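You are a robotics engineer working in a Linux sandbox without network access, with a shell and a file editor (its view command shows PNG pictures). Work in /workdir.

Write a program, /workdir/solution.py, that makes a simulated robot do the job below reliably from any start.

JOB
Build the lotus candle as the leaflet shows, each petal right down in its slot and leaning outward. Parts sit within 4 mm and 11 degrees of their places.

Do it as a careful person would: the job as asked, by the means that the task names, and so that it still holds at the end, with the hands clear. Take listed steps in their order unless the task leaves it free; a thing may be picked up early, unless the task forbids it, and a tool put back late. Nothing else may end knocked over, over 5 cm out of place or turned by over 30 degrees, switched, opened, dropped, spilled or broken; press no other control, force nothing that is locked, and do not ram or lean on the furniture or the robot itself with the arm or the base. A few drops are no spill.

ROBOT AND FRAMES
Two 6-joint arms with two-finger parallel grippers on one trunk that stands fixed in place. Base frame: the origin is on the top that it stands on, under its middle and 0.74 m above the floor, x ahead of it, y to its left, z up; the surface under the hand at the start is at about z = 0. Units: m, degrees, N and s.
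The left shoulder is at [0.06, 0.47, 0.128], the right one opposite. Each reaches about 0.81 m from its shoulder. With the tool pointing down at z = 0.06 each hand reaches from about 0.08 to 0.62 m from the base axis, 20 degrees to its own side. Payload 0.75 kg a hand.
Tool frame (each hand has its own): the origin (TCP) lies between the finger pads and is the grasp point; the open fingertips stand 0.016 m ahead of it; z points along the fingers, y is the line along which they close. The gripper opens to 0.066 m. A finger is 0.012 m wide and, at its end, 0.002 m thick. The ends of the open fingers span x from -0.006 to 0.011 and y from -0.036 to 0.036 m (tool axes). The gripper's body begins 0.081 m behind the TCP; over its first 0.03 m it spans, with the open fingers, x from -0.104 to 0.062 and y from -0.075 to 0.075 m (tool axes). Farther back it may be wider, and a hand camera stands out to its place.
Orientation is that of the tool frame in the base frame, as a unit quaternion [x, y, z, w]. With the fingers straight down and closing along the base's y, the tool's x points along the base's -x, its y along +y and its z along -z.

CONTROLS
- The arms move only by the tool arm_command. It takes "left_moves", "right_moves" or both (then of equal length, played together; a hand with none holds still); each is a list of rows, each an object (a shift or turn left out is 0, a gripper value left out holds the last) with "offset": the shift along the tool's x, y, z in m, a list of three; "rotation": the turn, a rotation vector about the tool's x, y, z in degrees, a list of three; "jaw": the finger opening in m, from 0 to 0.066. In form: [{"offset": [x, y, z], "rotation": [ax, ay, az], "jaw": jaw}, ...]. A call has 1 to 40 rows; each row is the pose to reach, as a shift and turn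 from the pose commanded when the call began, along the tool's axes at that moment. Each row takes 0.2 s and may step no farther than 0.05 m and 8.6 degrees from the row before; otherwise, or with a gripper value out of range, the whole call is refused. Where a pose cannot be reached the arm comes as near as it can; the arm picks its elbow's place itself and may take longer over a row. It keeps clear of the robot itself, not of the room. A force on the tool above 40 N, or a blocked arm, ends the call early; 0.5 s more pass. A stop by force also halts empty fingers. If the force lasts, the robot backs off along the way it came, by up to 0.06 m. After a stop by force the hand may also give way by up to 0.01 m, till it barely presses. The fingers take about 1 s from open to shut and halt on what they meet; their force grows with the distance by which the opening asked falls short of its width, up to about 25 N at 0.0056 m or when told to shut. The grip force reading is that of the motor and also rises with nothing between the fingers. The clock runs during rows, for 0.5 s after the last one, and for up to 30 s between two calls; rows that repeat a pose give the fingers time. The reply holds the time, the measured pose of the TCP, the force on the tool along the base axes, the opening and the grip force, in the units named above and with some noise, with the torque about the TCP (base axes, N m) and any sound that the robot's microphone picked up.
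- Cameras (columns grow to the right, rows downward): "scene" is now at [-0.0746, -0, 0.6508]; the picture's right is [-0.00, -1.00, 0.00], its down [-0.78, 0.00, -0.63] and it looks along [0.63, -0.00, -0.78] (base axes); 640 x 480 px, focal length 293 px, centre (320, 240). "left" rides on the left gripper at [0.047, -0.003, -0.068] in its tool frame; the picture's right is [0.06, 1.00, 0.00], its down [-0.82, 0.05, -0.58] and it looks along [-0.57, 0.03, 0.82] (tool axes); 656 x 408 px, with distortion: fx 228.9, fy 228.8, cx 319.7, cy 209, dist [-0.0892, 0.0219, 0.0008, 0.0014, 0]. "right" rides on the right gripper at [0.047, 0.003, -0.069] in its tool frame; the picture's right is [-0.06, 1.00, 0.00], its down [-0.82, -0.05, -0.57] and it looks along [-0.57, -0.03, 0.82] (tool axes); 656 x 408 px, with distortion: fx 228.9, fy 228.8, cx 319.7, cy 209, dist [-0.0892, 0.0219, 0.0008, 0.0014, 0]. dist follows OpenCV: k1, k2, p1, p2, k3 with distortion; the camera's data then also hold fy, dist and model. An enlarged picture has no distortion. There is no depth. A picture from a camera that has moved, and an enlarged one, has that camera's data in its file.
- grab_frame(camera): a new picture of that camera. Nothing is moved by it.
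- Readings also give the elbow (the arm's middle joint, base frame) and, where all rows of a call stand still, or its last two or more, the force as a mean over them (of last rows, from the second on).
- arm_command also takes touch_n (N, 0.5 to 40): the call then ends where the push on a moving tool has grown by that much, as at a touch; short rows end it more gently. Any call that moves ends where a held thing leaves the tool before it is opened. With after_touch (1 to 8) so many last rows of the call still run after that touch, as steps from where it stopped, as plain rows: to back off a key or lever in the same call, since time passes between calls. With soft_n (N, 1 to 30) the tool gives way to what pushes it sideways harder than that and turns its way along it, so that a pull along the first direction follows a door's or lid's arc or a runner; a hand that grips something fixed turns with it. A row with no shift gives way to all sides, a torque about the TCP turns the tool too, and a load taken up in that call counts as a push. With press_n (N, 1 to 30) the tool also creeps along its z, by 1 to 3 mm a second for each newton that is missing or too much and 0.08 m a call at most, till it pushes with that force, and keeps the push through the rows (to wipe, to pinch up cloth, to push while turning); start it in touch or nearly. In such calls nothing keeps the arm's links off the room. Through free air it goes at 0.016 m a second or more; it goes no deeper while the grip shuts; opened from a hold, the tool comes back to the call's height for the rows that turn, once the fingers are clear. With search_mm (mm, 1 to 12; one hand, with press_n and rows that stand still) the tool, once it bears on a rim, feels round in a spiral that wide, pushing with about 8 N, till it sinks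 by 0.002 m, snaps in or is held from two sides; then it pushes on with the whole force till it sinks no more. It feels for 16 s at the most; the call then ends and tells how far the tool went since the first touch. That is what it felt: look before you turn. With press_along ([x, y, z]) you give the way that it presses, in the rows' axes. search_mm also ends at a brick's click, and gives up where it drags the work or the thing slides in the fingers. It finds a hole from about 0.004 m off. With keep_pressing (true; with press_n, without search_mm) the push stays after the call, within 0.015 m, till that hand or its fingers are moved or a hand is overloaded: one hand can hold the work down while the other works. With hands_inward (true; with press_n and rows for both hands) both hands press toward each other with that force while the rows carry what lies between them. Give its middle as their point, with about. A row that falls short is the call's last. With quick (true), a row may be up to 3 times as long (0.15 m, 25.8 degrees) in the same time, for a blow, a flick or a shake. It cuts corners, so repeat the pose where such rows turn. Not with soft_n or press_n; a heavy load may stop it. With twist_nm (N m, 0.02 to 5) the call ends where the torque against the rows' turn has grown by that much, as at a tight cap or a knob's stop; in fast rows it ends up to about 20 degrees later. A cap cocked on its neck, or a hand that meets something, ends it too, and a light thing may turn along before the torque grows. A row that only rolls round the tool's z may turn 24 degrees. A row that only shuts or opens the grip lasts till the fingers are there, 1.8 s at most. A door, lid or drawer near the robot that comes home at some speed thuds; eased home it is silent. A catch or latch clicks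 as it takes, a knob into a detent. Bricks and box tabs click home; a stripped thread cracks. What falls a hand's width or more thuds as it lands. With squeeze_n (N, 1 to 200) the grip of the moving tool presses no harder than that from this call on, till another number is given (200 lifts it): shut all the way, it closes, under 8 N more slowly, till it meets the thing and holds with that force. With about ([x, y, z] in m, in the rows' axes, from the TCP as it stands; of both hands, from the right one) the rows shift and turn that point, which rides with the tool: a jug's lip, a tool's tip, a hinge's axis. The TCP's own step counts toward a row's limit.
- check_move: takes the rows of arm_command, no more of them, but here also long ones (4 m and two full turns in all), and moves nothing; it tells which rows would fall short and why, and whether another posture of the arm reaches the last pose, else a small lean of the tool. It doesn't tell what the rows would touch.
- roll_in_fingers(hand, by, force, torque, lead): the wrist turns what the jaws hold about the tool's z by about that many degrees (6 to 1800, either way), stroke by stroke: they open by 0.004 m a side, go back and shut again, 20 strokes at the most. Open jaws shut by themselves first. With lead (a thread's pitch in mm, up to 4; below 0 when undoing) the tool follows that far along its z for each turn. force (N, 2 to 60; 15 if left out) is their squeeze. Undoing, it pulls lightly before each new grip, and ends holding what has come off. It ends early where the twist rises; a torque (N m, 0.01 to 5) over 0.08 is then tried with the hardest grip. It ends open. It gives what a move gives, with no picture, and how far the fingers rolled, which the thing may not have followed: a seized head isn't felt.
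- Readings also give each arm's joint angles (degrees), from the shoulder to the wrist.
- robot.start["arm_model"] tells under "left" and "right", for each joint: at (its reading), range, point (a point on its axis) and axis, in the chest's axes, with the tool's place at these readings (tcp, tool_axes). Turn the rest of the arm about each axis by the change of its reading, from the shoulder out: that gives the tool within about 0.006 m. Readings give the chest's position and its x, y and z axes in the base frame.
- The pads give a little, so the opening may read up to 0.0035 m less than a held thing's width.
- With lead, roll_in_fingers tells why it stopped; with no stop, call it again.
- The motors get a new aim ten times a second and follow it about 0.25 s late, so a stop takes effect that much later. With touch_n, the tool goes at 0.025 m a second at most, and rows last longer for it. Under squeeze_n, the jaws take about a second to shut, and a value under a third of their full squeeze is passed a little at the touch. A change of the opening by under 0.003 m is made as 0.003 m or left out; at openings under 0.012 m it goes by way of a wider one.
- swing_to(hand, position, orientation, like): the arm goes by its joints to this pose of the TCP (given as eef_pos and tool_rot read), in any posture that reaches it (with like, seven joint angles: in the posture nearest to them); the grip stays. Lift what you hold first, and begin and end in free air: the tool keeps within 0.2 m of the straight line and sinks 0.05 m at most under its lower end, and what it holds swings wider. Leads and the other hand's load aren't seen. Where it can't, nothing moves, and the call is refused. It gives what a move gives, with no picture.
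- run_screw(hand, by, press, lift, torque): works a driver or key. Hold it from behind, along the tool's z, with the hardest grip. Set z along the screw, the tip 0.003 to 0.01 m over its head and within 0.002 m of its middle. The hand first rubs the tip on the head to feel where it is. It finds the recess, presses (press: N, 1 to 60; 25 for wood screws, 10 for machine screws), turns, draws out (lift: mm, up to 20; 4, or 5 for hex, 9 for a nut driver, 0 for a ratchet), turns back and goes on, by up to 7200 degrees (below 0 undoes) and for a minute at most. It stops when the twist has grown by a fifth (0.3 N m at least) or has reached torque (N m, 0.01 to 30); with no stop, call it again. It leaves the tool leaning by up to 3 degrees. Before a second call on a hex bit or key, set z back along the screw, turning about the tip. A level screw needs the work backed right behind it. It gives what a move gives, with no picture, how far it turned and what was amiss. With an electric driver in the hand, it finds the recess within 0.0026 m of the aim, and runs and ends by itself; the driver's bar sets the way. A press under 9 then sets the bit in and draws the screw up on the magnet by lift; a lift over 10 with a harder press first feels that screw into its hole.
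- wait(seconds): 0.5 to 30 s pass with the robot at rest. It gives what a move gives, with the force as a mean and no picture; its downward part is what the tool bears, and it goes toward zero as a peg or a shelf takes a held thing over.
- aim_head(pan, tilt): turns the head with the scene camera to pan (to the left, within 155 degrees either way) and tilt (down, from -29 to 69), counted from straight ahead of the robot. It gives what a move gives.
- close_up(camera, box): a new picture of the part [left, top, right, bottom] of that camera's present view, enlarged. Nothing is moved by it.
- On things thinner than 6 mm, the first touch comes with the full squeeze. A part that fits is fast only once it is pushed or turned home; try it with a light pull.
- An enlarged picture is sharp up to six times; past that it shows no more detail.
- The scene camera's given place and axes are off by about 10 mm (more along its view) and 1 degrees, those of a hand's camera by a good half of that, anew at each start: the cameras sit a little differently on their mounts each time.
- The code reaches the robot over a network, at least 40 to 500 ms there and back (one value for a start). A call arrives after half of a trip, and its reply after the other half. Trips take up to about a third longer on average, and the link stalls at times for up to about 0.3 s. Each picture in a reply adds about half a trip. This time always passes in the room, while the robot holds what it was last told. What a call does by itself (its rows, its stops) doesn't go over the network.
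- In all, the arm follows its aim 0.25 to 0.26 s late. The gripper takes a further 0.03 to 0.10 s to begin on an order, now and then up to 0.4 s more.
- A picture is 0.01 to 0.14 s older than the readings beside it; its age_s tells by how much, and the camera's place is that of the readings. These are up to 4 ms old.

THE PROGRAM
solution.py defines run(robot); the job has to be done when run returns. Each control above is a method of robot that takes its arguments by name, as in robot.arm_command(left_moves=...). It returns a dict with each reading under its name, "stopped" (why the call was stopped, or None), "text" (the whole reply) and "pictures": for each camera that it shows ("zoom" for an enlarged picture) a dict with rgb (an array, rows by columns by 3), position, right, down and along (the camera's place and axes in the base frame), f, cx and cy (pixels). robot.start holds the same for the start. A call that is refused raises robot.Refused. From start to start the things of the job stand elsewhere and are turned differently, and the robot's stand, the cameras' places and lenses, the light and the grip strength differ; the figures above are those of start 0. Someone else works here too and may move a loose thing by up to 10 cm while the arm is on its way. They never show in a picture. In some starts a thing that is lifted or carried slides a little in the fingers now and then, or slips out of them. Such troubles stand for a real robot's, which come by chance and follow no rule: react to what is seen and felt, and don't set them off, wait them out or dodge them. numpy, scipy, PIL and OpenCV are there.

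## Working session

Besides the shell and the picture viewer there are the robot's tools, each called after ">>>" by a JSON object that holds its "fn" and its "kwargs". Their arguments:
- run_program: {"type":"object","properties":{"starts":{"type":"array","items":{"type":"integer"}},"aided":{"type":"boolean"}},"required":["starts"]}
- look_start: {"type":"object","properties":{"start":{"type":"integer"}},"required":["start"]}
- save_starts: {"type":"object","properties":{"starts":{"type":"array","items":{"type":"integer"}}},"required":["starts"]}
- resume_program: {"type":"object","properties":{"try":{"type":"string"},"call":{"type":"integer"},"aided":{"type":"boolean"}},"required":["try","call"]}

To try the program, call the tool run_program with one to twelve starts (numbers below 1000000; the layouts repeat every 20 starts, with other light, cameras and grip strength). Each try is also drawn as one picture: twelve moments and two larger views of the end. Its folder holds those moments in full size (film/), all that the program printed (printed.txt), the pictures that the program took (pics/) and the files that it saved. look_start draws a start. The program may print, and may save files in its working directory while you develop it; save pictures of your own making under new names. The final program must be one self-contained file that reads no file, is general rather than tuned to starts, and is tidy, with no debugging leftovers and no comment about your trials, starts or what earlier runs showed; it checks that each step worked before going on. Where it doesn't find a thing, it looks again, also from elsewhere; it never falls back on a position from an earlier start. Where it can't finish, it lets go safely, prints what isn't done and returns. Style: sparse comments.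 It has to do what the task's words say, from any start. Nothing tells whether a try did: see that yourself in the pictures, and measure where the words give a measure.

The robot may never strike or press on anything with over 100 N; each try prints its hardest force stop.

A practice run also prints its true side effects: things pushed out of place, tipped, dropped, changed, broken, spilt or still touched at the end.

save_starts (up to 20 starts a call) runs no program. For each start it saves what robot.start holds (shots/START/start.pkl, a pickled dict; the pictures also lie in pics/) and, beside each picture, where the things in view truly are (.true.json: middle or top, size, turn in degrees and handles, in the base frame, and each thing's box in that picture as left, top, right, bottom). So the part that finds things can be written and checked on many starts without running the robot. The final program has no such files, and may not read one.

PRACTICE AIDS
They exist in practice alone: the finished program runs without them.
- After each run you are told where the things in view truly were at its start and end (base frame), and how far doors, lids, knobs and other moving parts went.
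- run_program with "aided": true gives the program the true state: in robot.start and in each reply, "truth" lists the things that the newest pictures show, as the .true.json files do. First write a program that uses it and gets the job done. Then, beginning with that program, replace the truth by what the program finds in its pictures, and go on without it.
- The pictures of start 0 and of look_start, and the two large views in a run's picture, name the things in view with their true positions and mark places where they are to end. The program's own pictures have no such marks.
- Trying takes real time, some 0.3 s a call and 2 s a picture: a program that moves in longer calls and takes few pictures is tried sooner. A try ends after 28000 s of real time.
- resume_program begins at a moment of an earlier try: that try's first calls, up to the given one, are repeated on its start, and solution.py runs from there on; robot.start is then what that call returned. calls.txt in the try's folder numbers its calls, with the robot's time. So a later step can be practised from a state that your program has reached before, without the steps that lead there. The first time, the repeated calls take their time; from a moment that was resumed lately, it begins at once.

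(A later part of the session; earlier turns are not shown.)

```bash
cd /workdir && cat src/eyes.py src/shape.py
```

```text
# ---------------------------------------------------------------- taking and reading pictures

FINGER_MASK = stack([(16, -4, 8, 0, 2), (-38, -25, 21, 3.5, 24), (-50, -29, 29, 3.5, 27)])
BALL = unit(np.array([p for p in itertools.product((-1, 0, 1), repeat=3) if any(p)], float))
NAMES = {"blue": "blue petal", "pink": "pink petal", "white": "white petal", "wax": "candle"}
NEEDED = {"blue": 8, "pink": 6, "white": 4, "wax": 1}


@contextmanager
def covering(view, masks):
    """Hides those parts of the view for a while."""
    before = view.covered
    view.covered = before.copy()
    for mask in masks:
        view.covered |= cv2.dilate(mask, disc(3))
    try:
        yield
    finally:
        view.covered = before


def distance_to(view, part):
    return norm(part.middle - view.pose[:3, 3])


class Flower:
    """The base and what is seated in it, as one rigid model."""

    def __init__(self, model, room):
        self.model = model
        self.members = [(part.shape, inv(room.base) @ part.pose) for part in room.seated.values()]

    def outline(self, view, pose):
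        blue = [shape.rim(view, pose @ T)[1:] for shape, T in self.members if shape.kind == "blue"]
        if len(blue) < 4:
            return self.model.outline(view, pose)
        return *(np.vstack(column) for column in zip(*blue)), view.share("blue")

    def match(self, view, pose, reach, fine):
        found = []
        eye = apply(inv(pose), view.pose[:3, 3])
        with covering(view, []):
            for shape, T in sorted(self.members, key=lambda member: norm(apply(member[1], member[0].middle) - eye)):
                with shape.above(shape.depth + MM):
                    found.append(shape.match(view, pose @ T, reach, fine))
                found[-1].points = apply(T, found[-1].points)
                view.covered |= shape.mask(view, pose @ T)
            edges = self.model.match(view, pose, reach, fine)
        for name in ("points", "normals", "weights", "targets"):
            setattr(edges, name, np.concatenate([getattr(one, name) for one in found + [edges]]))
        return edges


class Eyes:
    def __init__(self, link, room):
        self.link, self.room = link, room
        self.model = BaseModel()
        self.head = link.robot.start["pictures"]["scene"]
        self.correction = np.eye(4)
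        self.cast = self.overview = None
        self.phantoms = []

    def zoom(self, camera, box):
        return self.link.call("close_up", camera=camera, box=[int(edge) for edge in box])["pictures"]["zoom"]

    def zoom_on(self, camera, picture, middle, radius):
        size = np.array(picture["rgb"].shape[1::-1])
        half = size * min(max(radius / size[1], 0.085), 0.5)
        corner = np.clip(middle - half, 0, size - 2 * half)
        return self.zoom(camera, np.r_[corner, corner + 2 * half])

    def scene(self):
        """The head camera's whole view, at twice its size."""
        h, w = np.array(self.head["rgb"].shape[:2]) // 2
        tiles = [[self.zoom("scene", [x, y, x + w, y + h]) for x in (0, w)] for y in (0, h)]
        picture = dict(tiles[0][0], rgb=np.vstack([np.hstack([tile["rgb"] for tile in row]) for row in tiles]))
        cast = rough_cast(picture["rgb"]) if self.cast is None else self.cast
        self.overview = View(picture, given_pose(picture) @ self.correction, cast)
        return self.overview

    def scene_at(self, point, radius, arm=None):
        """The head camera's view of what lies within radius of the point, with that arm covered."""
        scene = self.overview
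        ratio = self.head["f"] / scene.f
        picture = self.zoom_on("scene", self.head, scene.project(point) * ratio, radius * scene.scale(point) * ratio)
        view = View(picture, scene.pose, scene.cast)
        if arm:
            joints = [T[:3, 3] + BALL * 45 * MM for T in arm.kin.frames(arm.q)[1:5]]
            hand = apply(arm.pose, np.vstack([HAND_POINTS, finger_points(arm.opening)]))
            for points in (hand, np.vstack(joints[:2]), np.vstack(joints[1:])):
                view.cover(points)
        return view

    def hand(self, arm, point, radius, holding=False):
        """A hand camera's view of what lies within radius of the point, with the fingers covered."""
        whole = self.link.robot.start["pictures"][arm.side]
        local = apply(inv(arm.pose @ arm.mount), point)
        depth = max(local[2], 0.02)
        ideal = local[:2] / depth
        bent = ideal / (1 - whole["dist"][0] * (ideal @ ideal))
        picture = self.zoom_on(arm.side, whole, bent * whole["f"] + [whole["cx"], whole["cy"]], radius / depth * whole["f"])
        view = View(picture, arm.pose @ arm.mount, arm.cast, arm.read)
        for finger in both_sides(FINGER_MASK.reshape(-1, 3), arm.opening):
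            view.cover(apply(arm.pose, finger[finger[:, 0] > 0] if holding else finger))
        if self.room.behind_leaflet(point) * self.room.behind_leaflet(view.pose[:3, 3]) < 0:
            view.cover(apply(self.room.leaflet, LEAFLET.points))
        view.covered = cv2.dilate(view.covered, disc(2))
        return view

    def masks(self, view, parts):
        ahead = inv(view.pose)
        return [part.shape.mask(view, part.pose) for part in parts if apply(ahead, part.middle)[2] > 0.04]

    def in_front(self, view, part):
        """Masks of the other parts that hide this one or would be taken for it."""
        return self.masks(view, [other for other in self.room.parts if other is not part and (
            other.shape is part.shape or distance_to(view, other) < distance_to(view, part))])

    def fit_part(self, view, part, prior, reaches, sunk=False):
        shape = part.shape
        with covering(view, self.in_front(view, part)), shape.above(shape.depth + MM if sunk else -1):
            fit = align(shape, [view], prior.pose, prior, reaches)
            fit.score *= min(1.0, filling(shape, view, fit.pose) / 0.7)
        return fit

    def fit_slots(self, view):
        """The base as a hand camera sees it, by its free slots and its rim."""
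        self.model.filled = set(self.room.seated)
        prior = Prior(self.room.base, [3, 3, 2], 0.5)
        with covering(view, self.masks(view, self.room.parts)):
            return align(self.model, [view], prior.pose, prior, [3, 2, 2, 1, 1, 0.6, 0.6, 0.4, 0.4])

    def fit_flower(self, view, guess, turns, reach):
        self.model.filled = set(self.room.seated)
        flower = Flower(self.model, self.room)
        tries = sorted((slide(flower, view, guess @ rz(angle * DEG), reach) for angle in turns), key=lambda t: -t[1])
        return max((align(flower, [view], pose, Prior(pose, [10, 10, 1], [0.3, 0.3, 5]), [5, 4, 3, 2, 1.5, 1, 0.6])
                    for pose, _ in tries[:3]), key=lambda fit: fit.score)

    def base_in_place(self, arm):
        """Whether that hand's camera, or else the head's, shows the base about where it was."""
        middle = self.room.base[:3, 3] + [0, 0, 0.035]
        for look in (lambda: self.hand(arm, middle, 0.1), lambda: self.scene_at(middle, 0.13, arm)):
            fit = self.fit_flower(look(), self.room.base, [0], 5)
            if fit.score > 0.45 and fit.count > 40:
                far, turned = gap(self.room.base, levelled(fit.pose))
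                if far > 2.5 * MM or turned > 1.5 * DEG:
                    self.room.move_base(levelled(fit.pose))
                return True
        return False

    def identify(self, views, shape, point):
        """The part of that shape near the point, as these hand views show it, or None."""
        room = self.room
        for i, rack in enumerate(room.racks):
            if np.abs(apply(inv(rack), point)[:2]).max() < 0.16:
                with ExitStack() as hiding:
                    for view in views:
                        hiding.enter_context(covering(view, self.masks(view, room.parts)))
                    room.racks[i] = align(RACK, views, rack, level_prior(rack, 2, 0.5), [4, 3, 2, 1.5]).pose
        best, top = None, 0.52
        for finder in [Finder(view, shape, room, room.parts) for view in views]:
            for anchor in sorted(finder.anchors(), key=lambda anchor: norm(anchor - finder.view.project(point)))[:2]:
                part, score = finder.part_at(anchor, views, 0.85) if top < 0.7 else (None, 0.0)
                if score > top:
                    best, top = part, score
        if best and not best.racked and not room.slot_of(best):
            best.pose = room.settled(best, finder.fit(best.pose, False, True, views).pose)
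        if best:
            best.examined = True
        return best

    def sight_base(self):
        """The scene, and the bare base as it shows there; the head turns if it must."""
        for pan in (None, 25, -25):
            if pan is not None:
                self.link.call("aim_head", pan=pan, tilt=50)
            scene = self.scene()
            spot = spot_base(scene)
            if spot is not None:
                close = self.scene_at(spot + [0, 0, 0.03], 0.125)
                fit = fit_base(self.model, close, shift(*spot), range(-90, 90, 6), 20)
                if fit.score > 0.45:
                    scene.cast = self.cast = self.model.colour_cast(close, fit.pose)
                    scene.shares.clear()
                    return scene, fit.pose
        raise Trouble("the base is not in sight")

    def anchor(self, scene, seen, base):
        """Corrects the head camera's pose so that the base, as seen, comes to lie at its true place."""
        corrected = base @ inv(seen) @ scene.pose
        self.correction = self.correction @ inv(scene.pose) @ corrected
        scene.pose, self.room.base = corrected, base

    def track_base(self, scene):
        """Follows the base if it has been moved."""
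        base = self.room.base
        fit = self.fit_flower(self.scene_at(base[:3, 3] + [0, 0, 0.04], 0.13), base, [0], 4)
        if fit.score < 0.5:
            guesses = [self.fit_flower(scene, base, range(-20, 21, 10), 120).pose[:3, 3], spot_base(scene)]
            for spot in (spot for spot in guesses if spot is not None and fit.score < 0.5):
                close = self.scene_at(spot + [0, 0, 0.04], 0.15)
                again = self.fit_flower(close, on_floor(*spot[:2], heading(base)), range(-42, 43, 6), 30)
                fit = max(fit, again, key=lambda one: one.score)
        if fit.score < 0.35:
            raise Trouble("the base is not in sight")
        if norm(fit.pose[:2, 3] - base[:2, 3]) > 1.5 * MM or abs(wrap(heading(fit.pose) - heading(base))) > DEG:
            self.room.move_base(levelled(fit.pose))

    def still_seated(self, view):
        """Frees the slots whose parts do not show in them."""
        for part in list(self.room.seated.values()):
            nearer = [other for other in self.room.parts if distance_to(view, other) < distance_to(view, part)]
            with covering(view, self.masks(view, nearer)):
                inside = outline_points(part.shape, view, part.pose)
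                if view.shows(inside).mean() > 0.25 and filling(part.shape, view, part.pose) < 0.35:
                    self.room.parts.remove(part)

    def missed(self, part):
        """How often such a part has been looked for in vain at its place."""
        return sum(other.shape is part.shape and norm(other.middle - part.middle) < 0.02 for other in self.phantoms)

    def believes(self, part, score):
        return self.missed(part) < (4 if score > 0.6 else 1)

    def adopt(self, part):
        """Adds a part that has been found; one that stands right in a free slot counts as seated."""
        part.slot = self.room.slot_of(part)
        self.room.parts.append(part)

    def survey(self):
        """Finds everything anew; the arms must be out of the way."""
        room, scene = self.room, self.scene()
        self.track_base(scene)
        room.racks = find_racks(scene) or room.racks
        if room.seated:
            self.still_seated(self.scene_at(room.base[:3, 3] + [0, 0, 0.05], 0.13))
        earlier, room.parts = room.parts, list(room.seated.values())
        for kind, shape in SHAPES.items():
            wanted = NEEDED[kind] - sum(slot[0] == kind for slot in room.seated)
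            found = Finder(scene, shape, room, room.seated.values()).parts() if wanted else []
            real = [part for part, score in sorted(found, key=lambda pair: -pair[1]) if self.believes(part, score)]
            unseen = [old for old in earlier if old.shape is shape and old.examined and not old.slot
                      and all(norm(old.middle - part.middle) > 0.02 for part in real)]
            for part in (real + unseen)[:wanted]:
                near = [old for old in earlier if old.shape is shape and norm(old.middle - part.middle) < 0.02]
                part.failures = max([old.failures for old in near], default=0)
                same = [old for old in near if old.examined and not old.slot and gap(old.pose, part.pose)[1] < 15 * DEG
                        and norm((old.middle - part.middle)[:2]) < 6 * MM]
                room.parts.append(same[0] if same else part)
        room.clutter = 0.0


# ---------------------------------------------------------------- shapes

# Sections from the foot of the tab to the tip, in mm. Rows: outward, up, half width, half thickness, belly.
SECTIONS = {
    "blue": [[0, 0, 0, 1.2, 2.9, 6.0, 9.3, 12.7, 16.2, 19.9, 23.6, 27.3, 30.9, 34.5, 37.7, 40.4],
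             [0, 0.8, 13.5, 18.4, 21.5, 24.9, 28.0, 31.0, 33.9, 36.6, 39.3, 41.9, 44.7, 47.5, 50.9, 54.7],
             [7.3, 8, 8, 11.3, 13.9, 16.7, 18.8, 20.3, 20.5, 20.4, 18.9, 17.1, 14.4, 10.4, 5.6, 0.7],
             [1.8, 2.5, 2.5, 1.85, 1.55, 1.5, 1.45, 1.45, 1.4, 1.35, 1.3, 1.3, 1.25, 1.2, 1.2, 1.15],
             [0, 0, 0, 0.3, 1.3, 2.0, 2.6, 3.1, 3.3, 3.3, 2.9, 2.4, 1.7, 0.9, 0.3, 0]],
    "pink": [[0, 0, 0, 0.2, 0.8, 2.5, 4.3, 6.4, 8.6, 11.1, 13.6, 16.1, 18.6, 21.1, 23.1, 24.8],
             [0, 0.8, 13.6, 16.8, 19.8, 23.9, 27.9, 31.8, 35.6, 39.2, 42.9, 46.5, 50.2, 53.7, 57.7, 61.8],
             [7.3, 8, 8, 9.6, 11.5, 14.2, 16.6, 18.0, 18.5, 18.5, 17.3, 15.6, 13.2, 9.6, 5.1, 0.7],
             [1.8, 2.5, 2.5, 1.9, 1.65, 1.6, 1.55, 1.55, 1.5, 1.5, 1.45, 1.45, 1.4, 1.35, 1.35, 1.3],
             [0, 0, 0, 0.2, 1.0, 1.6, 2.2, 2.7, 2.8, 2.8, 2.5, 2.0, 1.4, 0.8, 0.2, 0]],
    "white": [[0, 0, 0, 0, 0.1, 0.7, 1.3, 2.1, 3.0, 4.0, 5.1, 6.2, 7.4, 8.6, 9.4, 10.2],
              [0, 0.8, 13.6, 16.8, 19.7, 23.5, 27.4, 31.1, 34.9, 38.7, 42.4, 46.1, 49.7, 53.4, 57.2, 61.0],
              [7.3, 8, 8, 8.6, 9.9, 12.2, 14.0, 15.3, 15.55, 15.5, 14.5, 13.1, 11.1, 7.9, 4.3, 0.7],
              [1.8, 2.5, 2.5, 2.0, 1.8, 1.75, 1.7, 1.65, 1.6, 1.55, 1.5, 1.45, 1.4, 1.35, 1.3, 1.2],
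              [0, 0, 0, 0.2, 0.8, 1.3, 1.8, 2.2, 2.25, 2.25, 2.0, 1.6, 1.2, 0.6, 0.2, 0]],
}
RACK_HALF, RACK_TOP, RACK_FLOOR = 105 * MM, 20 * MM, 8 * MM
PINCH = 8 * MM


class Shape:
    """A body swept through convex sections, matched to pictures by its silhouette."""

    def __init__(self, kind, corners, spacing, joints=None):
        self.kind = kind
        C = self.corners = corners
        self.pieces = [slice(a, b + 1) for a, b in zip(joints, joints[1:])] if joints else [slice(None)]
        after = np.roll(C, -1, 1)
        faces = unit(np.cross(after[1:] - C[:-1], C[1:] - after[:-1]))
        lids = unit(np.cross(C[[0, -1]], after[[0, -1]]).sum(1, keepdims=True)) * np.ones((C.shape[1], 1))
        caps = np.vstack([-lids[:1], faces, lids[1:]])
        starts = np.vstack([C[:-1], C]).reshape(-1, 3)
        ends = np.vstack([C[1:], after]).reshape(-1, 3)
        normals = np.stack([np.vstack([np.roll(faces, 1, 1), caps[:-1]]), np.vstack([faces, caps[1:]])], 2)
        counts = np.maximum(np.round(np.linalg.norm(ends - starts, axis=1) / spacing), 1).astype(int)
        owner = np.repeat(np.arange(len(counts)), counts)
        share = np.concatenate([(np.arange(n) + 0.5) / n for n in counts])
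        self.points = starts[owner] + (ends - starts)[owner] * share[:, None]
        self.tangents = unit(ends - starts)[owner]
        self.normals = normals.reshape(-1, 2, 3)[owner]
        self.lowest = -1.0

    @contextmanager
    def above(self, height):
        """Leaves out what lies below that height, as hidden in a slot."""
        self.lowest = height
        try:
            yield
        finally:
            self.lowest = -1.0

    def draw(self, pixels, shape):
        image = np.zeros(shape, np.uint8)
        at = np.round(pixels.clip(-4000, 4000) * 16).astype(np.int32)
        for piece in self.pieces:
            cv2.fillConvexPoly(image, cv2.convexHull(at[piece].reshape(-1, 2)), 1, shift=4)
        return image

    def mask(self, view, pose):
        return self.draw(view.project(self.corners, pose), view.covered.shape)

    def rim(self, view, pose):
        """Indices, pixels and normals of the points on the silhouette."""
        sight = self.points - apply(inv(pose), view.pose[:3, 3])
        facing = np.einsum("ijk,ik->ij", self.normals, sight)
        index = np.flatnonzero((facing[:, 0] * facing[:, 1] < 0) & (self.points[:, 2] > self.lowest))
        at, normals = view.across(pose, self.points[index], self.tangents[index], self.normals[index].sum(1))
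        corners = view.project(self.corners, pose)
        zoom = 200 / max(np.ptp(corners, axis=(0, 1)).max(), 1)
        origin = corners.min((0, 1)) - 5 / zoom
        probe = np.round((at - origin) * zoom + 2 * normals).astype(int).clip(0, 211)
        keep = self.draw((corners - origin) * zoom, (212, 212))[probe[:, 1], probe[:, 0]] == 0
        keep &= view.shows(at + 3 * normals) & view.shows(at - 3 * normals)
        keep &= ~view.hides(at - 2 * normals, view.depth(apply(pose, self.points[index])) + 3 * MM)
        return index[keep], at[keep], normals[keep]

    def outline(self, view, pose):
        return *self.rim(view, pose)[1:], view.share(self.kind)

    def match(self, view, pose, reach, fine):
        index, at, normals = self.rim(view, pose)
        steps = search_steps(reach)
        half = max(1.0, steps[1] - steps[0])
        share = view.share(self.kind)
        drop = view.profile(share, at, normals, steps - half - 1) - view.profile(share, at, normals, steps + half + 1)
        inner, outer = (view.profile(view.rgb, at, normals, steps + side * 0.7 * half) for side in (-1, 1))
        contrast = np.linalg.norm(outer - inner, axis=-1)
        if fine:
            offsets, high = best_step(contrast * (drop > 0.3), steps)
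            weights = np.clip(high / 12 - 0.3, 0, 1)
        else:
            offsets, high = best_step(np.maximum(drop, 0) * contrast / (contrast + 10), steps)
            weights = np.clip(high * 2 - 0.2, 0, 1)
        return Edges(view, self.points[index], at, normals, offsets, weights)


class Body(Shape):
    """A shape that is picked up.

    A grip site is a frame whose y the fingers close along, the half width there and its depth in the fingers.
    The stages are the pitches that it may lie at; each takes one more change of grip than the one before.
    """

    def __init__(self, kind, corners, spacing, joints, sites):
        super().__init__(kind, corners, spacing, joints)
        self.sites = sites
        self.middle = sites[0][0][:3, 3]
        self.cloud, self.skin = surface(corners, 4 * MM), surface(corners, 1.2 * MM)
        self.prop_gap = None

    def resting(self, turned, level=0.0):
        """The pose, turned like that, with the middle over the origin and the lowest point on the level."""
        pose = turned @ shift(*-self.middle)
        return moved(pose, [0, 0, level - apply(pose, self.corners)[..., 2].min()])

    def ways_down(self):
        """Poses in which it may be let go, each with its cost and the stage that it comes to lie at."""
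        return [(0.0, self.resting(ry(pitch)), stage) for stage, pitch in enumerate(self.stages)]


class Petal(Body):
    """Its frame stands at the foot of the tab: z up the tab, x the way that the blade leans."""

    turns = [np.eye(4)]
    depth = 12.7 * MM
    lean = 3.5 * DEG

    def __init__(self, kind):
        x, z, wide, thick, belly = np.array(SECTIONS[kind], float) * MM
        spine = np.c_[x, 0 * x, z]
        along = unit(np.diff(spine, axis=0))
        along = unit(np.vstack([along[:1], along]) + np.vstack([along, along[-1:]]))
        back, slope = along[:, ::-1] * [1, 0, -1], np.arctan2(along[:, 0], along[:, 2])
        depths = np.outer(thick, [-1, 1, 1, 1, 1, -1]) + np.outer(belly, [0, 0, 1, 1, 0, 0])
        sides = np.outer(wide, [-1, -1, -0.4, 0.4, 1, 1])
        corners = spine[:, None] + back[:, None] * depths[..., None] + sides[..., None] * [0, 1, 0]
        widest = shift(*(spine[8] + spine[9]) / 2)
        sites = [(widest, wide[8], 6 * MM), (shift(z=5 * MM), wide[1], 9 * MM), (widest @ ry(-5 * DEG), wide[8], 12 * MM)]
        blade = widest @ ry(slope[8])
        for frame in (blade @ rx(angle * DEG) for angle in (-55, -38, 38, 55)):
            _, y, z = apply(inv(frame), surface(corners, MM)).T
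            low, high = y[np.abs(z) < 8 * MM].min(), y[np.abs(z) < 8 * MM].max()
            sites.append((frame @ shift(y=(low + high) / 2), (high - low) / 2, 7 * MM))
        rims = [shift(*spine[i]) @ ry(slope[i]) @ shift(0.6 * MM, side * (wide[i] - 5 * MM)) @ rz(side * skew * DEG)
                for i, skew in [(6, 8), (9, 8), (12, 8), (9, 38), (9, -22)] for side in (1, -1)]
        pinches = rims + [shift(z=6 * MM), shift(*spine[13]) @ ry(slope[13])]
        sites += [(frame @ rz(90 * DEG), PINCH / 2, 11 * MM) for frame in pinches]
        super().__init__(kind, corners, 2 * MM, [0, 2, 3, 4, 5, 12, 15], sites)
        heel, weight = corners[1, 1], spine[7] + back[7] * MM
        self.flat = self.stages = [rise(corners[-1, 1] - heel), rise(along[7]) - math.pi]
        self.toppling = rise(weight) - 75 * DEG, rise(spine[-1] - weight) + 80 * DEG
        if self.flat[0] > 75 * DEG:
            prop = (corners[13, 2] - heel) * [1, 0, 1]
            self.stages = [rise(prop) - math.asin(RACK_TOP / norm(prop))] + self.flat
            self.prop_gap = apply(self.resting(ry(self.stages[0])), corners[13, 2])[0]
        self.flips = [blade @ turn(axis, math.pi) @ inv(blade) for axis in range(3)]

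    def ways_down(self):
        face_up = self.flat[0]
        tipped = [((pitch - face_up) / DEG, ry(pitch)) for pitch in np.linspace(*self.toppling, 12)]
        rolled = [(1.5 * roll, rx(roll * DEG) @ ry(face_up)) for roll in (-40, 40, -58, 58)]
        return super().ways_down() + [(abs(off) / 25, self.resting(turned), self.stages.index(face_up))
                                      for off, turned in tipped + rolled]


class Candle(Body):
    turns = [rz(angle * DEG) for angle in range(0, 360, 15)]
    depth = 13.2 * MM
    lean = 0.0
    height = 70.7 * MM
    flat = stages = [0.0, 90 * DEG]
    flips = []

    def __init__(self):
        rings = [(13.4, 0), (15.5, 2.1), (15.5, 68.6), (13.4, 70.7)]
        corners = np.array([circle(32) * radius + [0, 0, z] for radius, z in rings]) * MM
        super().__init__("wax", corners, 3 * MM, None, [(shift(z=58 * MM), 15.5 * MM, 5 * MM)])


def rise(vector):
    return math.atan2(vector[2], vector[0])


def surface(corners, spacing):
    """Points all over a swept body, about that far apart."""
    def steps(a, b):
        count = int(np.linalg.norm(b - a, axis=-1).max() / spacing) + 1
        return [a + (b - a) * i / count for i in range(count)]

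    lids = [np.broadcast_to(section.mean(0), section.shape) for section in corners[[0, -1]]]
    sections = [lids[0], *corners, lids[1]]
    rings = [ring for a, b in zip(sections, sections[1:]) for ring in steps(a, b)]
    points = np.array([p for ring in rings for a, b in zip(ring, np.roll(ring, -1, 0)) for p in steps(a, b)])
    return points[np.unique(np.round(points / (0.5 * spacing)), axis=0, return_index=True)[1]]


def stack(sections):
    """Corners from rectangles (mm), each given as z, x from, x to, y from, y to."""
    return np.array([[[a, c, z], [b, c, z], [b, d, z], [a, d, z]] for z, a, b, c, d in sections]) * MM


SHAPES = {"blue": Petal("blue"), "pink": Petal("pink"), "white": Petal("white"), "wax": Candle()}
RACK = Shape("wood", stack(np.array([(z, *[-RACK_HALF, RACK_HALF] * 2) for z in (0, RACK_TOP)]) / MM), 6 * MM)
LEAFLET = Shape("paper", stack([(0, 0, 4, -211, 211), (262, 151, 155, -211, 211)]), 10 * MM)
```

```bash
cd /workdir && cat src/plan.py
```

```text
# ---------------------------------------------------------------- planning

DOWN = ry(math.pi)
STANDOFF, HOVER = 40 * MM, 30 * MM
WIDE, NARROW, FORK = 13 * MM, 6 * MM, 13 * MM
BEST_PITCH = -10
DETOUR, AIMLESS, STAGE = 4.0, 12.0, 20.0
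DOUBT = 40 * MM


class Grip:
    """The tool's pose in a part's frame, with the two points that the pads touch."""

    def __init__(self, pose, contacts, cost, slack=WIDE):
        self.pose, self.contacts, self.cost = pose, contacts, cost
        self.width = norm(contacts[0] - contacts[1])
        self.opening = self.width + slack
        self.pinches = self.width < 1.5 * PINCH

    def at(self, pose, slack=WIDE):
        return Grip(pose, self.contacts, self.cost, slack)

    @property
    def pitch(self):
        return math.atan2(-self.pose[0, 2], -self.pose[2, 2])

    @property
    def sees_foot(self):
        """Whether the camera looks at the part's inner side, as it must for seating."""
        across = self.width > 20 * MM and abs(self.pose[1, 1]) > math.cos(30 * DEG)
        return across and self.pose[0, 0] < 0 and -56 * DEG < self.pitch < 16 * DEG

    def spare(self):
        """How far the contacts lie inside the pads' edges."""
        x, _, z = apply(inv(self.pose), self.contacts).T
        return float(np.minimum(FINGERTIP - z, pad_half_width(z) - np.abs(x - PAD_MIDDLE)).min())


def pad_half_width(z):
    return 6 * MM + 0.27 * (FINGERTIP - z)


def skews_of(shape):
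    """Turns of the closing line: about the tab, across it, in the blade's plane and out of it."""
    skews = [np.zeros(3)]
    if shape.kind in RINGS:
        lying = ry(shape.flat[0])
        for axis, angles in [([0, 0, 1], (10, 20)), ([1, 0, 0], (11, 22)), (lying[2, :3], (8, 16, 23)), (lying[0, :3], (16,))]:
            skews += [np.array(axis) * side * angle * DEG for angle in angles for side in (1, -1)]
    return skews


def grips_of(shape):
    grips = []
    for rank, (site, half, depth) in enumerate(shape.sites):
        contacts = apply(site, np.outer([1, -1], [0, half, 0]))
        pitches = range(-180, 180, 10 if half > PINCH / 2 else 20)
        for pitch, skew, flip in itertools.product(pitches, skews_of(shape) if rank < 2 else [np.zeros(3)], (0, math.pi)):
            pose = site @ to_pose(np.r_[0, 0, 0, skew]) @ ry(pitch * DEG) @ DOWN @ rz(flip) @ shift(-PAD_MIDDLE, 0, -depth)
            grip = Grip(pose, contacts, (norm(skew) / (14 * DEG)) ** 2 + min(rank ** 2, 4))
            x, y, z = apply(inv(grip.pose), shape.cloud).T
            between = (z < FINGERTIP) & (np.abs(x - PAD_MIDDLE) < pad_half_width(z))
            if np.abs(y[between]).max() < half + 1.2 * MM and z.min() > -60 * MM and grip.spare() > 2 * MM:
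                grips.append(grip)
    return sorted(grips, key=lambda grip: grip.cost)


GRIPS = {kind: grips_of(shape) for kind, shape in SHAPES.items()}
SEATING_GRIPS = {kind: [grip for grip in grips if grip.sees_foot] for kind, grips in GRIPS.items()}
WAYS_DOWN = {kind: shape.ways_down() for kind, shape in SHAPES.items()}


def releases(kind, grip, slant=62 * DEG):
    """Those of the ways down that leave room for a hand with this grip, cheapest first."""
    found = []
    tips = np.vstack([finger_points(opening) for opening in (grip.width, grip.opening)])
    for cost, pose, stage in WAYS_DOWN[kind]:
        tool = pose @ grip.pose
        if -tool[2, 2] > math.cos(slant):
            drop = max(0.5 * MM, MM - apply(tool, tips)[:, 2].min(), 7 * MM - apply(tool, HAND_POINTS)[:, 2].min())
            found += [(cost + stage * STAGE + drop / (5 * MM), moved(pose, [0, 0, drop]), stage)] * int(drop < 9 * MM)
    return sorted(found, key=lambda way: way[0])


def leans(angles):
    """Upright, and tipped by each of these angles (degrees) to eight sides."""
    return [np.eye(4)] + [rz(i * 45 * DEG) @ rx(angle * DEG) @ rz(-i * 45 * DEG) for angle in angles for i in range(8)]


def arm_points(arm, q):
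    """Points along the underside of the forearm."""
    frames = arm.kin.frames(q)
    line = np.linspace(frames[2][:3, 3], frames[4][:3, 3], 12)
    return (line[:, None] + circle(6) * 30 * MM - [0, 0, 30 * MM]).reshape(-1, 3)


def folds_onto_itself(arm, q):
    if q[4] < 90 * DEG:
        return False
    frames = arm.kin.frames(q)
    x, y, z = apply(inv(frames[4] @ ry(-q[4])) @ frames[-1], HAND_POINTS[HAND_POINTS[:, 2] > -0.145]).T
    return bool(np.any((x < 0) & (np.hypot(y, z) < 40 * MM)))


def leeway(arm, q, opening=JAW_OPEN):
    """The hand's room toward the foot of its own arm; with less than DOUBT the robot may hold it back."""
    points = apply(arm.kin.forward(q - arm.offset), np.vstack([HAND_POINTS, finger_points(opening)]))
    return np.linalg.norm(points - arm.kin.shoulder + [0, 0, 0.1], axis=1).min() - 97 * MM


class Hop:
    """One arm takes a part from the pose source by that grip, for a slot or for the table."""

    def __init__(self, cost, arm, part, source, grip, slot=None):
        self.cost, self.arm, self.part, self.source, self.grip, self.slot = cost, arm, part, source, grip, slot
        self.goal = slot
        self.tries = 0

    @property
    def grips(self):
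        """Whether the shut fingers have anything between them."""
        return self.arm.opening > 0.12 * self.grip.width


Laying = namedtuple("Laying", "cost pose rested")


class Planner:
    """Chooses grips and places in the room as it is now. A lenient one keeps smaller margins."""

    def __init__(self, room, arms, lenient=False):
        self.room, self.arms = room, arms
        self.margin = (1.2 if lenient else 4) * DEG
        self.body_gap = (0 if lenient else 4) * MM
        self.grow = (0 if lenient else 2) * MM
        self.least_spare = (-0.6 if lenient else 1.5) * MM
        self.slant = (74 if lenient else 62) * DEG
        self.floor = room.floor(self.grow)
        self.known = {}

    def remember(self, key, compute):
            self.known[key] = compute()

    def maps(self, without):
        """The heights without that part: as they are, and with room to spare."""
        def compute():
            heights = self.room.heights(without, self.grow)
            return heights, heights.grown(4 * MM)

        return self.remember(("maps", without), compute)

    def strain(self, arm, tool, grip, rise, without):
        """The cost of having the hand there and of leaving along its axis or straight up."""
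        q = arm.solve(tool, self.margin)
        if q is None or folds_onto_itself(arm, q):
            return NEVER
        exits = [tool @ shift(z=-STANDOFF), moved(tool, [0, 0, rise])]
        postures = [q] + [arm.kin.inverse(T, q) for T in exits]
        if not all(arm.allows(p, self.margin) for p in postures):
            return NEVER
        room = min(leeway(arm, p, grip.opening) for p in postures[:2])
        if room < 8 * MM or self.room.is_vain(tool):
            return NEVER
        poses = [tool, tool @ shift(z=-STANDOFF / 2), exits[0]]
        tips = np.vstack([finger_points(grip.opening), finger_points(grip.width)])
        fingers = np.vstack([apply(T, tips) for T in poses])
        body = np.vstack([apply(T, HAND_POINTS) for T in poses] + [arm_points(arm, q)]) - [0, 0, self.body_gap + MM]
        tight, roomy = self.maps(without)
        if tight.clearance(fingers) < 0 or tight.clearance(body) < 0:
            return NEVER
        crowded = 0.7 * (roomy.clearance(fingers) < 0) + 0.7 * (roomy.clearance(body - [0, 0, 4 * MM]) < 0)
        stretched = max(0.0, 1 - (min(p[2] for p in postures) - 25 * DEG) / (25 * DEG))
        cramped = 8 * max(0.0, 1 - room / DOUBT) ** 1.5 + 0.5 * max(0.0, 1 - arm.kin.margin(q - arm.offset) / (15 * DEG))
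        return crowded + stretched + cramped

    def rise_needed(self, tool, grip, without):
        """How far the tool must rise for its fingertips to clear what the part lies on."""
        tips = np.vstack([both_sides(FINGER[0], opening) for opening in (grip.width, grip.opening)]).reshape(-1, 3)
        return max(0.0, 0.7 * MM - self.maps(without)[0].clearance(apply(tool, tips)))

    def pick(self, arm, part, grip, without):
        def compute():
            best = None
            for slack, turned in itertools.product((WIDE, NARROW), part.shape.turns):
                source = part.pose @ turned
                tool = source @ grip.pose
                if tool[2, 2] > -0.45 or (best and slack == NARROW):
                    continue
                tool = moved(tool, [0, 0, self.rise_needed(tool, grip.at(tool, slack), without)])
                fitted = grip.at(inv(source) @ tool, slack)
                spare = fitted.spare()
                if spare > self.least_spare:
                    cost = grip.cost * (1 if part.sunk else 1.5) + max(0.0, 1 - spare / (4 * MM), 3 - spare / (0.6 * MM))
                    cost += self.strain(arm, tool, fitted, 25 * MM, without) + 1.5 * (slack == NARROW)
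                    if cost < (best.cost if best else NEVER):
                        best = Hop(cost, arm, part, source, fitted)
            return best

        return self.remember(("pick", arm, part, grip), compute)

    def seating(self, arm, grip, slot, without=None):
        """The cost of seating a part held like that, and the best of its seats."""
        def compute():
            shape, seat = SHAPES[slot[0]], self.room.seat(slot)
            options = [(self.strain(arm, seat @ turned @ grip.pose, grip, HOVER + shape.depth, without), turned)
                       for turned in shape.turns]
            cost, turned = min(options, key=lambda option: option[0])
            return cost + ((grip.pitch / DEG - BEST_PITCH) / 32) ** 2, turned

        return self.remember(("seat", arm, grip, slot), compute) if grip.sees_foot else (NEVER, None)

    def direct(self, part, slot, without):
        """The best hop that takes the part straight to the slot, or None."""
        best, gone = None, without if without and self.room.over_base(without.middle, 0.07) else None
        for grip, arm in itertools.product(SEATING_GRIPS[slot[0]], self.arms):
            limit = best.cost if best else NEVER
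            if grip.cost < limit and grip.cost + self.seating(arm, grip, slot, gone)[0] < limit:
                hop = self.pick(arm, part, grip, without)
                cost = hop.cost + self.seating(arm, grip, slot, gone)[0] if hop else NEVER
                if cost < limit:
                    best = Hop(cost, arm, part, hop.source, hop.grip, slot)
        return best

    def openness(self, without):
        """How far each spot of the table is from whatever stands on it."""
        bare = (self.maps(without)[0].grid == 0).astype(np.uint8)
        return Heights(cv2.distanceTransform(bare, cv2.DIST_L2, 3) * MM)

    def from_shoulders(self, points):
        return np.min([np.linalg.norm((points - shoulder)[..., :2], axis=-1) for shoulder in self.room.shoulders], 0)

    def free_spots(self, without):
        def compute():
            grid = np.array(list(itertools.product(np.arange(0.08, 0.5, 0.01), np.arange(-0.5, 0.5, 0.01), [0])))
            free = self.openness(without).at(grid) * (self.from_shoulders(grid) > 0.24)
            order = np.argsort(0.25 * np.abs(grid[:, 1]) - np.minimum(free, 0.09))
            spots = []
            for point in grid[order][free[order] > 48 * MM]:
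                if len(spots) < 12 and all(norm(point - other) > 55 * MM for other in spots):
                    spots.append(point)
            return spots

        return self.remember(("spots", without), compute)

    def lyings(self, shape, stage, without):
        """Free places, each with such a part as it would lie there: on the table, or propped on a rack's edge."""
        def compute():
            pose = shape.resting(ry(shape.stages[stage]))
            if stage == 0 and shape.prop_gap:
                edges = [levelled(rack) @ rz(angle * DEG) @ shift(-RACK_HALF - shape.prop_gap, y)
                         for rack in self.room.racks for angle in range(0, 360, 90) for y in np.linspace(-0.08, 0.08, 9)]
                places = [place for place in edges if on_table(place[:3, 3], 0.07)
                          and self.maps(without)[1].clearance(apply(place @ pose, shape.cloud)) > -7.5 * MM]
            else:
                places = [shift(*spot) @ rz(yaw * DEG) for spot in self.free_spots(without) for yaw in range(0, 360, 30)]
            return [(place, Part(shape, place @ pose)) for place in places]

        return self.remember(("lyings", shape, stage, without), compute)

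    def onward(self, lying, stage, slots, without):
        """The cost of the next hop from there: to one of the slots, or to an earlier stage."""
        kind = lying.shape.kind
        if stage:
            grips = self.remember(("turning", kind, stage), lambda: [
                grip for grip in GRIPS[kind] if grip.cost in (0, 1) and any(way[2] < stage for way in releases(kind, grip))])
            hops = [self.pick(arm, lying, grip, without) for grip in grips for arm in self.arms]
        else:
            hops = [self.direct(lying, slot, without) for slot in slots]
        return min([hop.cost for hop in hops if hop] + [AIMLESS + 5 * abs(lying.pose[1, 3])])

    def rests(self, part, stage, slots):
        """The lyings, each with the cost of going on from there; best first."""
        def compute():
            found = [(self.onward(lying, stage, slots, part), place, lying.pose)
                     for place, lying in self.lyings(part.shape, stage, part)]
            return sorted(found, key=lambda option: option[0])

        return self.remember(("rests", part, stage, tuple(slots)), compute)

    def laying(self, arm, part, grip, slots, limit=NEVER):
        """The best way, cheaper than the limit, to lay the held part down and go on from there; or None."""
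        best = None
        for cost, pose, stage in releases(part.shape.kind, grip, self.slant)[:4]:
            for onward, place, rested in self.rests(part, stage, slots) if cost < limit else []:
                if cost + onward >= limit:
                    break
                total = cost + onward + self.strain(arm, place @ pose @ grip.pose, grip, STANDOFF, part)
                if total < limit:
                    best, limit = Laying(total, place @ pose, rested), total
        return best

    def detour(self, part, slots):
        """The best hop that lays the part where it can be taken anew, at the worst just as it hangs; or None."""
        picks = filter(None, (self.pick(arm, part, grip, part) for grip in GRIPS[part.shape.kind] for arm in self.arms))
        options = [(hop.cost + min([way[0] for way in releases(part.shape.kind, hop.grip, self.slant)] + [4 * STAGE]), hop)
                   for hop in picks]
        best = None
        for _, hop in sorted(options, key=lambda option: option[0])[:24]:
            limit = best.cost if best else NEVER
            laying = self.laying(hop.arm, part, hop.grip, slots, limit - hop.cost)
            cost = hop.cost + (laying.cost if laying else 4 * STAGE)
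            if cost < limit:
                best = Hop(cost, hop.arm, part, hop.source, hop.grip)
        return best

    def slides(self, part):
        """The best level shift in each direction that the part is free to slide in; most open end first."""
        heights, openness = self.maps(part)[0], self.openness(part)
        points = apply(part.pose, part.shape.cloud)
        snagged = np.sum(points[:, 2] + 2 * MM < heights.at(points))
        found = []
        for way in circle(24):
            ends = []
            for far in np.arange(0.005, 0.16, 0.005):
                end = part.middle + way * far
                if np.sum(points[:, 2] + 2 * MM < heights.at(points + way * far)) > snagged + 3 or not on_table(end, 0.06):
                    break
                reach = self.from_shoulders(end)
                gain = min(openness.at(end), 0.05) + min(reach, 0.22) - max(reach - 0.45, 0) - 0.1 * far
                if far > 0.02:
                    ends.append((gain, way * far))
            found += sorted(ends, key=lambda option: -option[0])[:1]
        return [offset for _, offset in sorted(found, key=lambda option: -option[0])]

    def push(self, part):
        """An arm, the tool pose with its fingertips behind the part, and the shift that pushes the part clear."""
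        points = apply(part.pose, part.shape.cloud) - part.middle * [1, 1, 0]
        fork = Grip(np.eye(4), np.zeros((2, 3)), 0.0, FORK)
        tips = both_sides(FINGER[0], FORK).reshape(-1, 3)
        arms = [arm for arm in self.arms if norm(part.middle - arm.kin.shoulder) < 0.68]
        slides = self.slides(part)
        tried = part.failures % max(len(slides), 1)
        for offset in slides[tried:] + slides[:tried]:
            way = unit(offset)
            lane = points[np.abs(np.cross(points, way)[:, 2]) < FORK]
            options = []
            for arm, lean, yaw in itertools.product(arms, leans((20, 40)), range(0, 360, 30)):
                tool = lean @ rz(yaw * DEG) @ DOWN @ shift(-PAD_MIDDLE, 0, -FINGERTIP)
                back = (lane @ way).min() - (apply(tool, tips) @ way).max() - 7 * MM
                tool = moved(tool, part.middle * [1, 1, 0] + way * back)
                tool = moved(tool, [0, 0, 2 * MM - self.floor.clearance(apply(tool, tips))])
                if apply(tool, tips)[:, 2].min() < lane[:, 2].max() - 1.5 * MM:
                    cost = self.strain(arm, tool, fork, STANDOFF, None) + tilt(lean) + abs(tool[:3, 1] @ way)
                    if cost < NEVER:
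                        options.append((cost, arm, tool))
            best = None
            for cost, arm, tool in sorted(options, key=lambda option: option[0])[:16]:
                steps = np.arange(0.01, norm(offset) + 0.012, 0.01)
                free = list(itertools.takewhile(
                    lambda far: self.strain(arm, moved(tool, way * far), fork, STANDOFF, part) < NEVER, steps))
                if len(free) > 2 and (best is None or free[-1] > norm(best[2]) + 0.025):
                    best = arm, tool, way * free[-1]
            if best:
                return best
        return None

    def next_hop(self, parts, slots, later):
        """Shares the parts out among these slots and the later ones, and returns the easiest hop for these."""
        if not parts:
            return None
        if parts[0].shape.kind != slots[0][0]:
            return self.detour(parts[0], self.room.free_slots(parts[0].shape.kind)[:1])
        hops = [[self.direct(part, slot, part) for slot in slots + later] for part in parts]
        costs = np.array([[hop.cost if hop else NEVER for hop in row] for row in hops])
        for j in np.flatnonzero(costs.max(0) > DETOUR):
            samples = self.lyings(parts[0].shape, 0, None)[:48]
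            relayed = min([self.onward(lying, 0, [(slots + later)[j]], None) for _, lying in samples], default=AIMLESS)
            costs[:, j] = np.minimum(costs[:, j], DETOUR + relayed)
        costs += [[part.failures] for part in parts]
        costs[:, len(slots):] = 0.8 * costs[:, len(slots):] + 10
        for _, i, j in sorted((costs[i, j], i, j) for i, j in zip(*linear_sum_assignment(costs)) if j < len(slots)):
            hop = hops[i][j]
            if hop is None or hop.cost > DETOUR:
                other = self.detour(parts[i], [slots[j]])
                hop = other if other and (hop is None or other.cost + DETOUR / 2 < hop.cost) else hop
            if hop:
                hop.goal = slots[j]
                return hop
        direct = [hop for row in hops for hop in row[:len(slots)] if hop]
        others = direct or filter(None, (self.detour(part, slots) for part in parts))
        return min(others, key=lambda hop: hop.cost, default=None)
```

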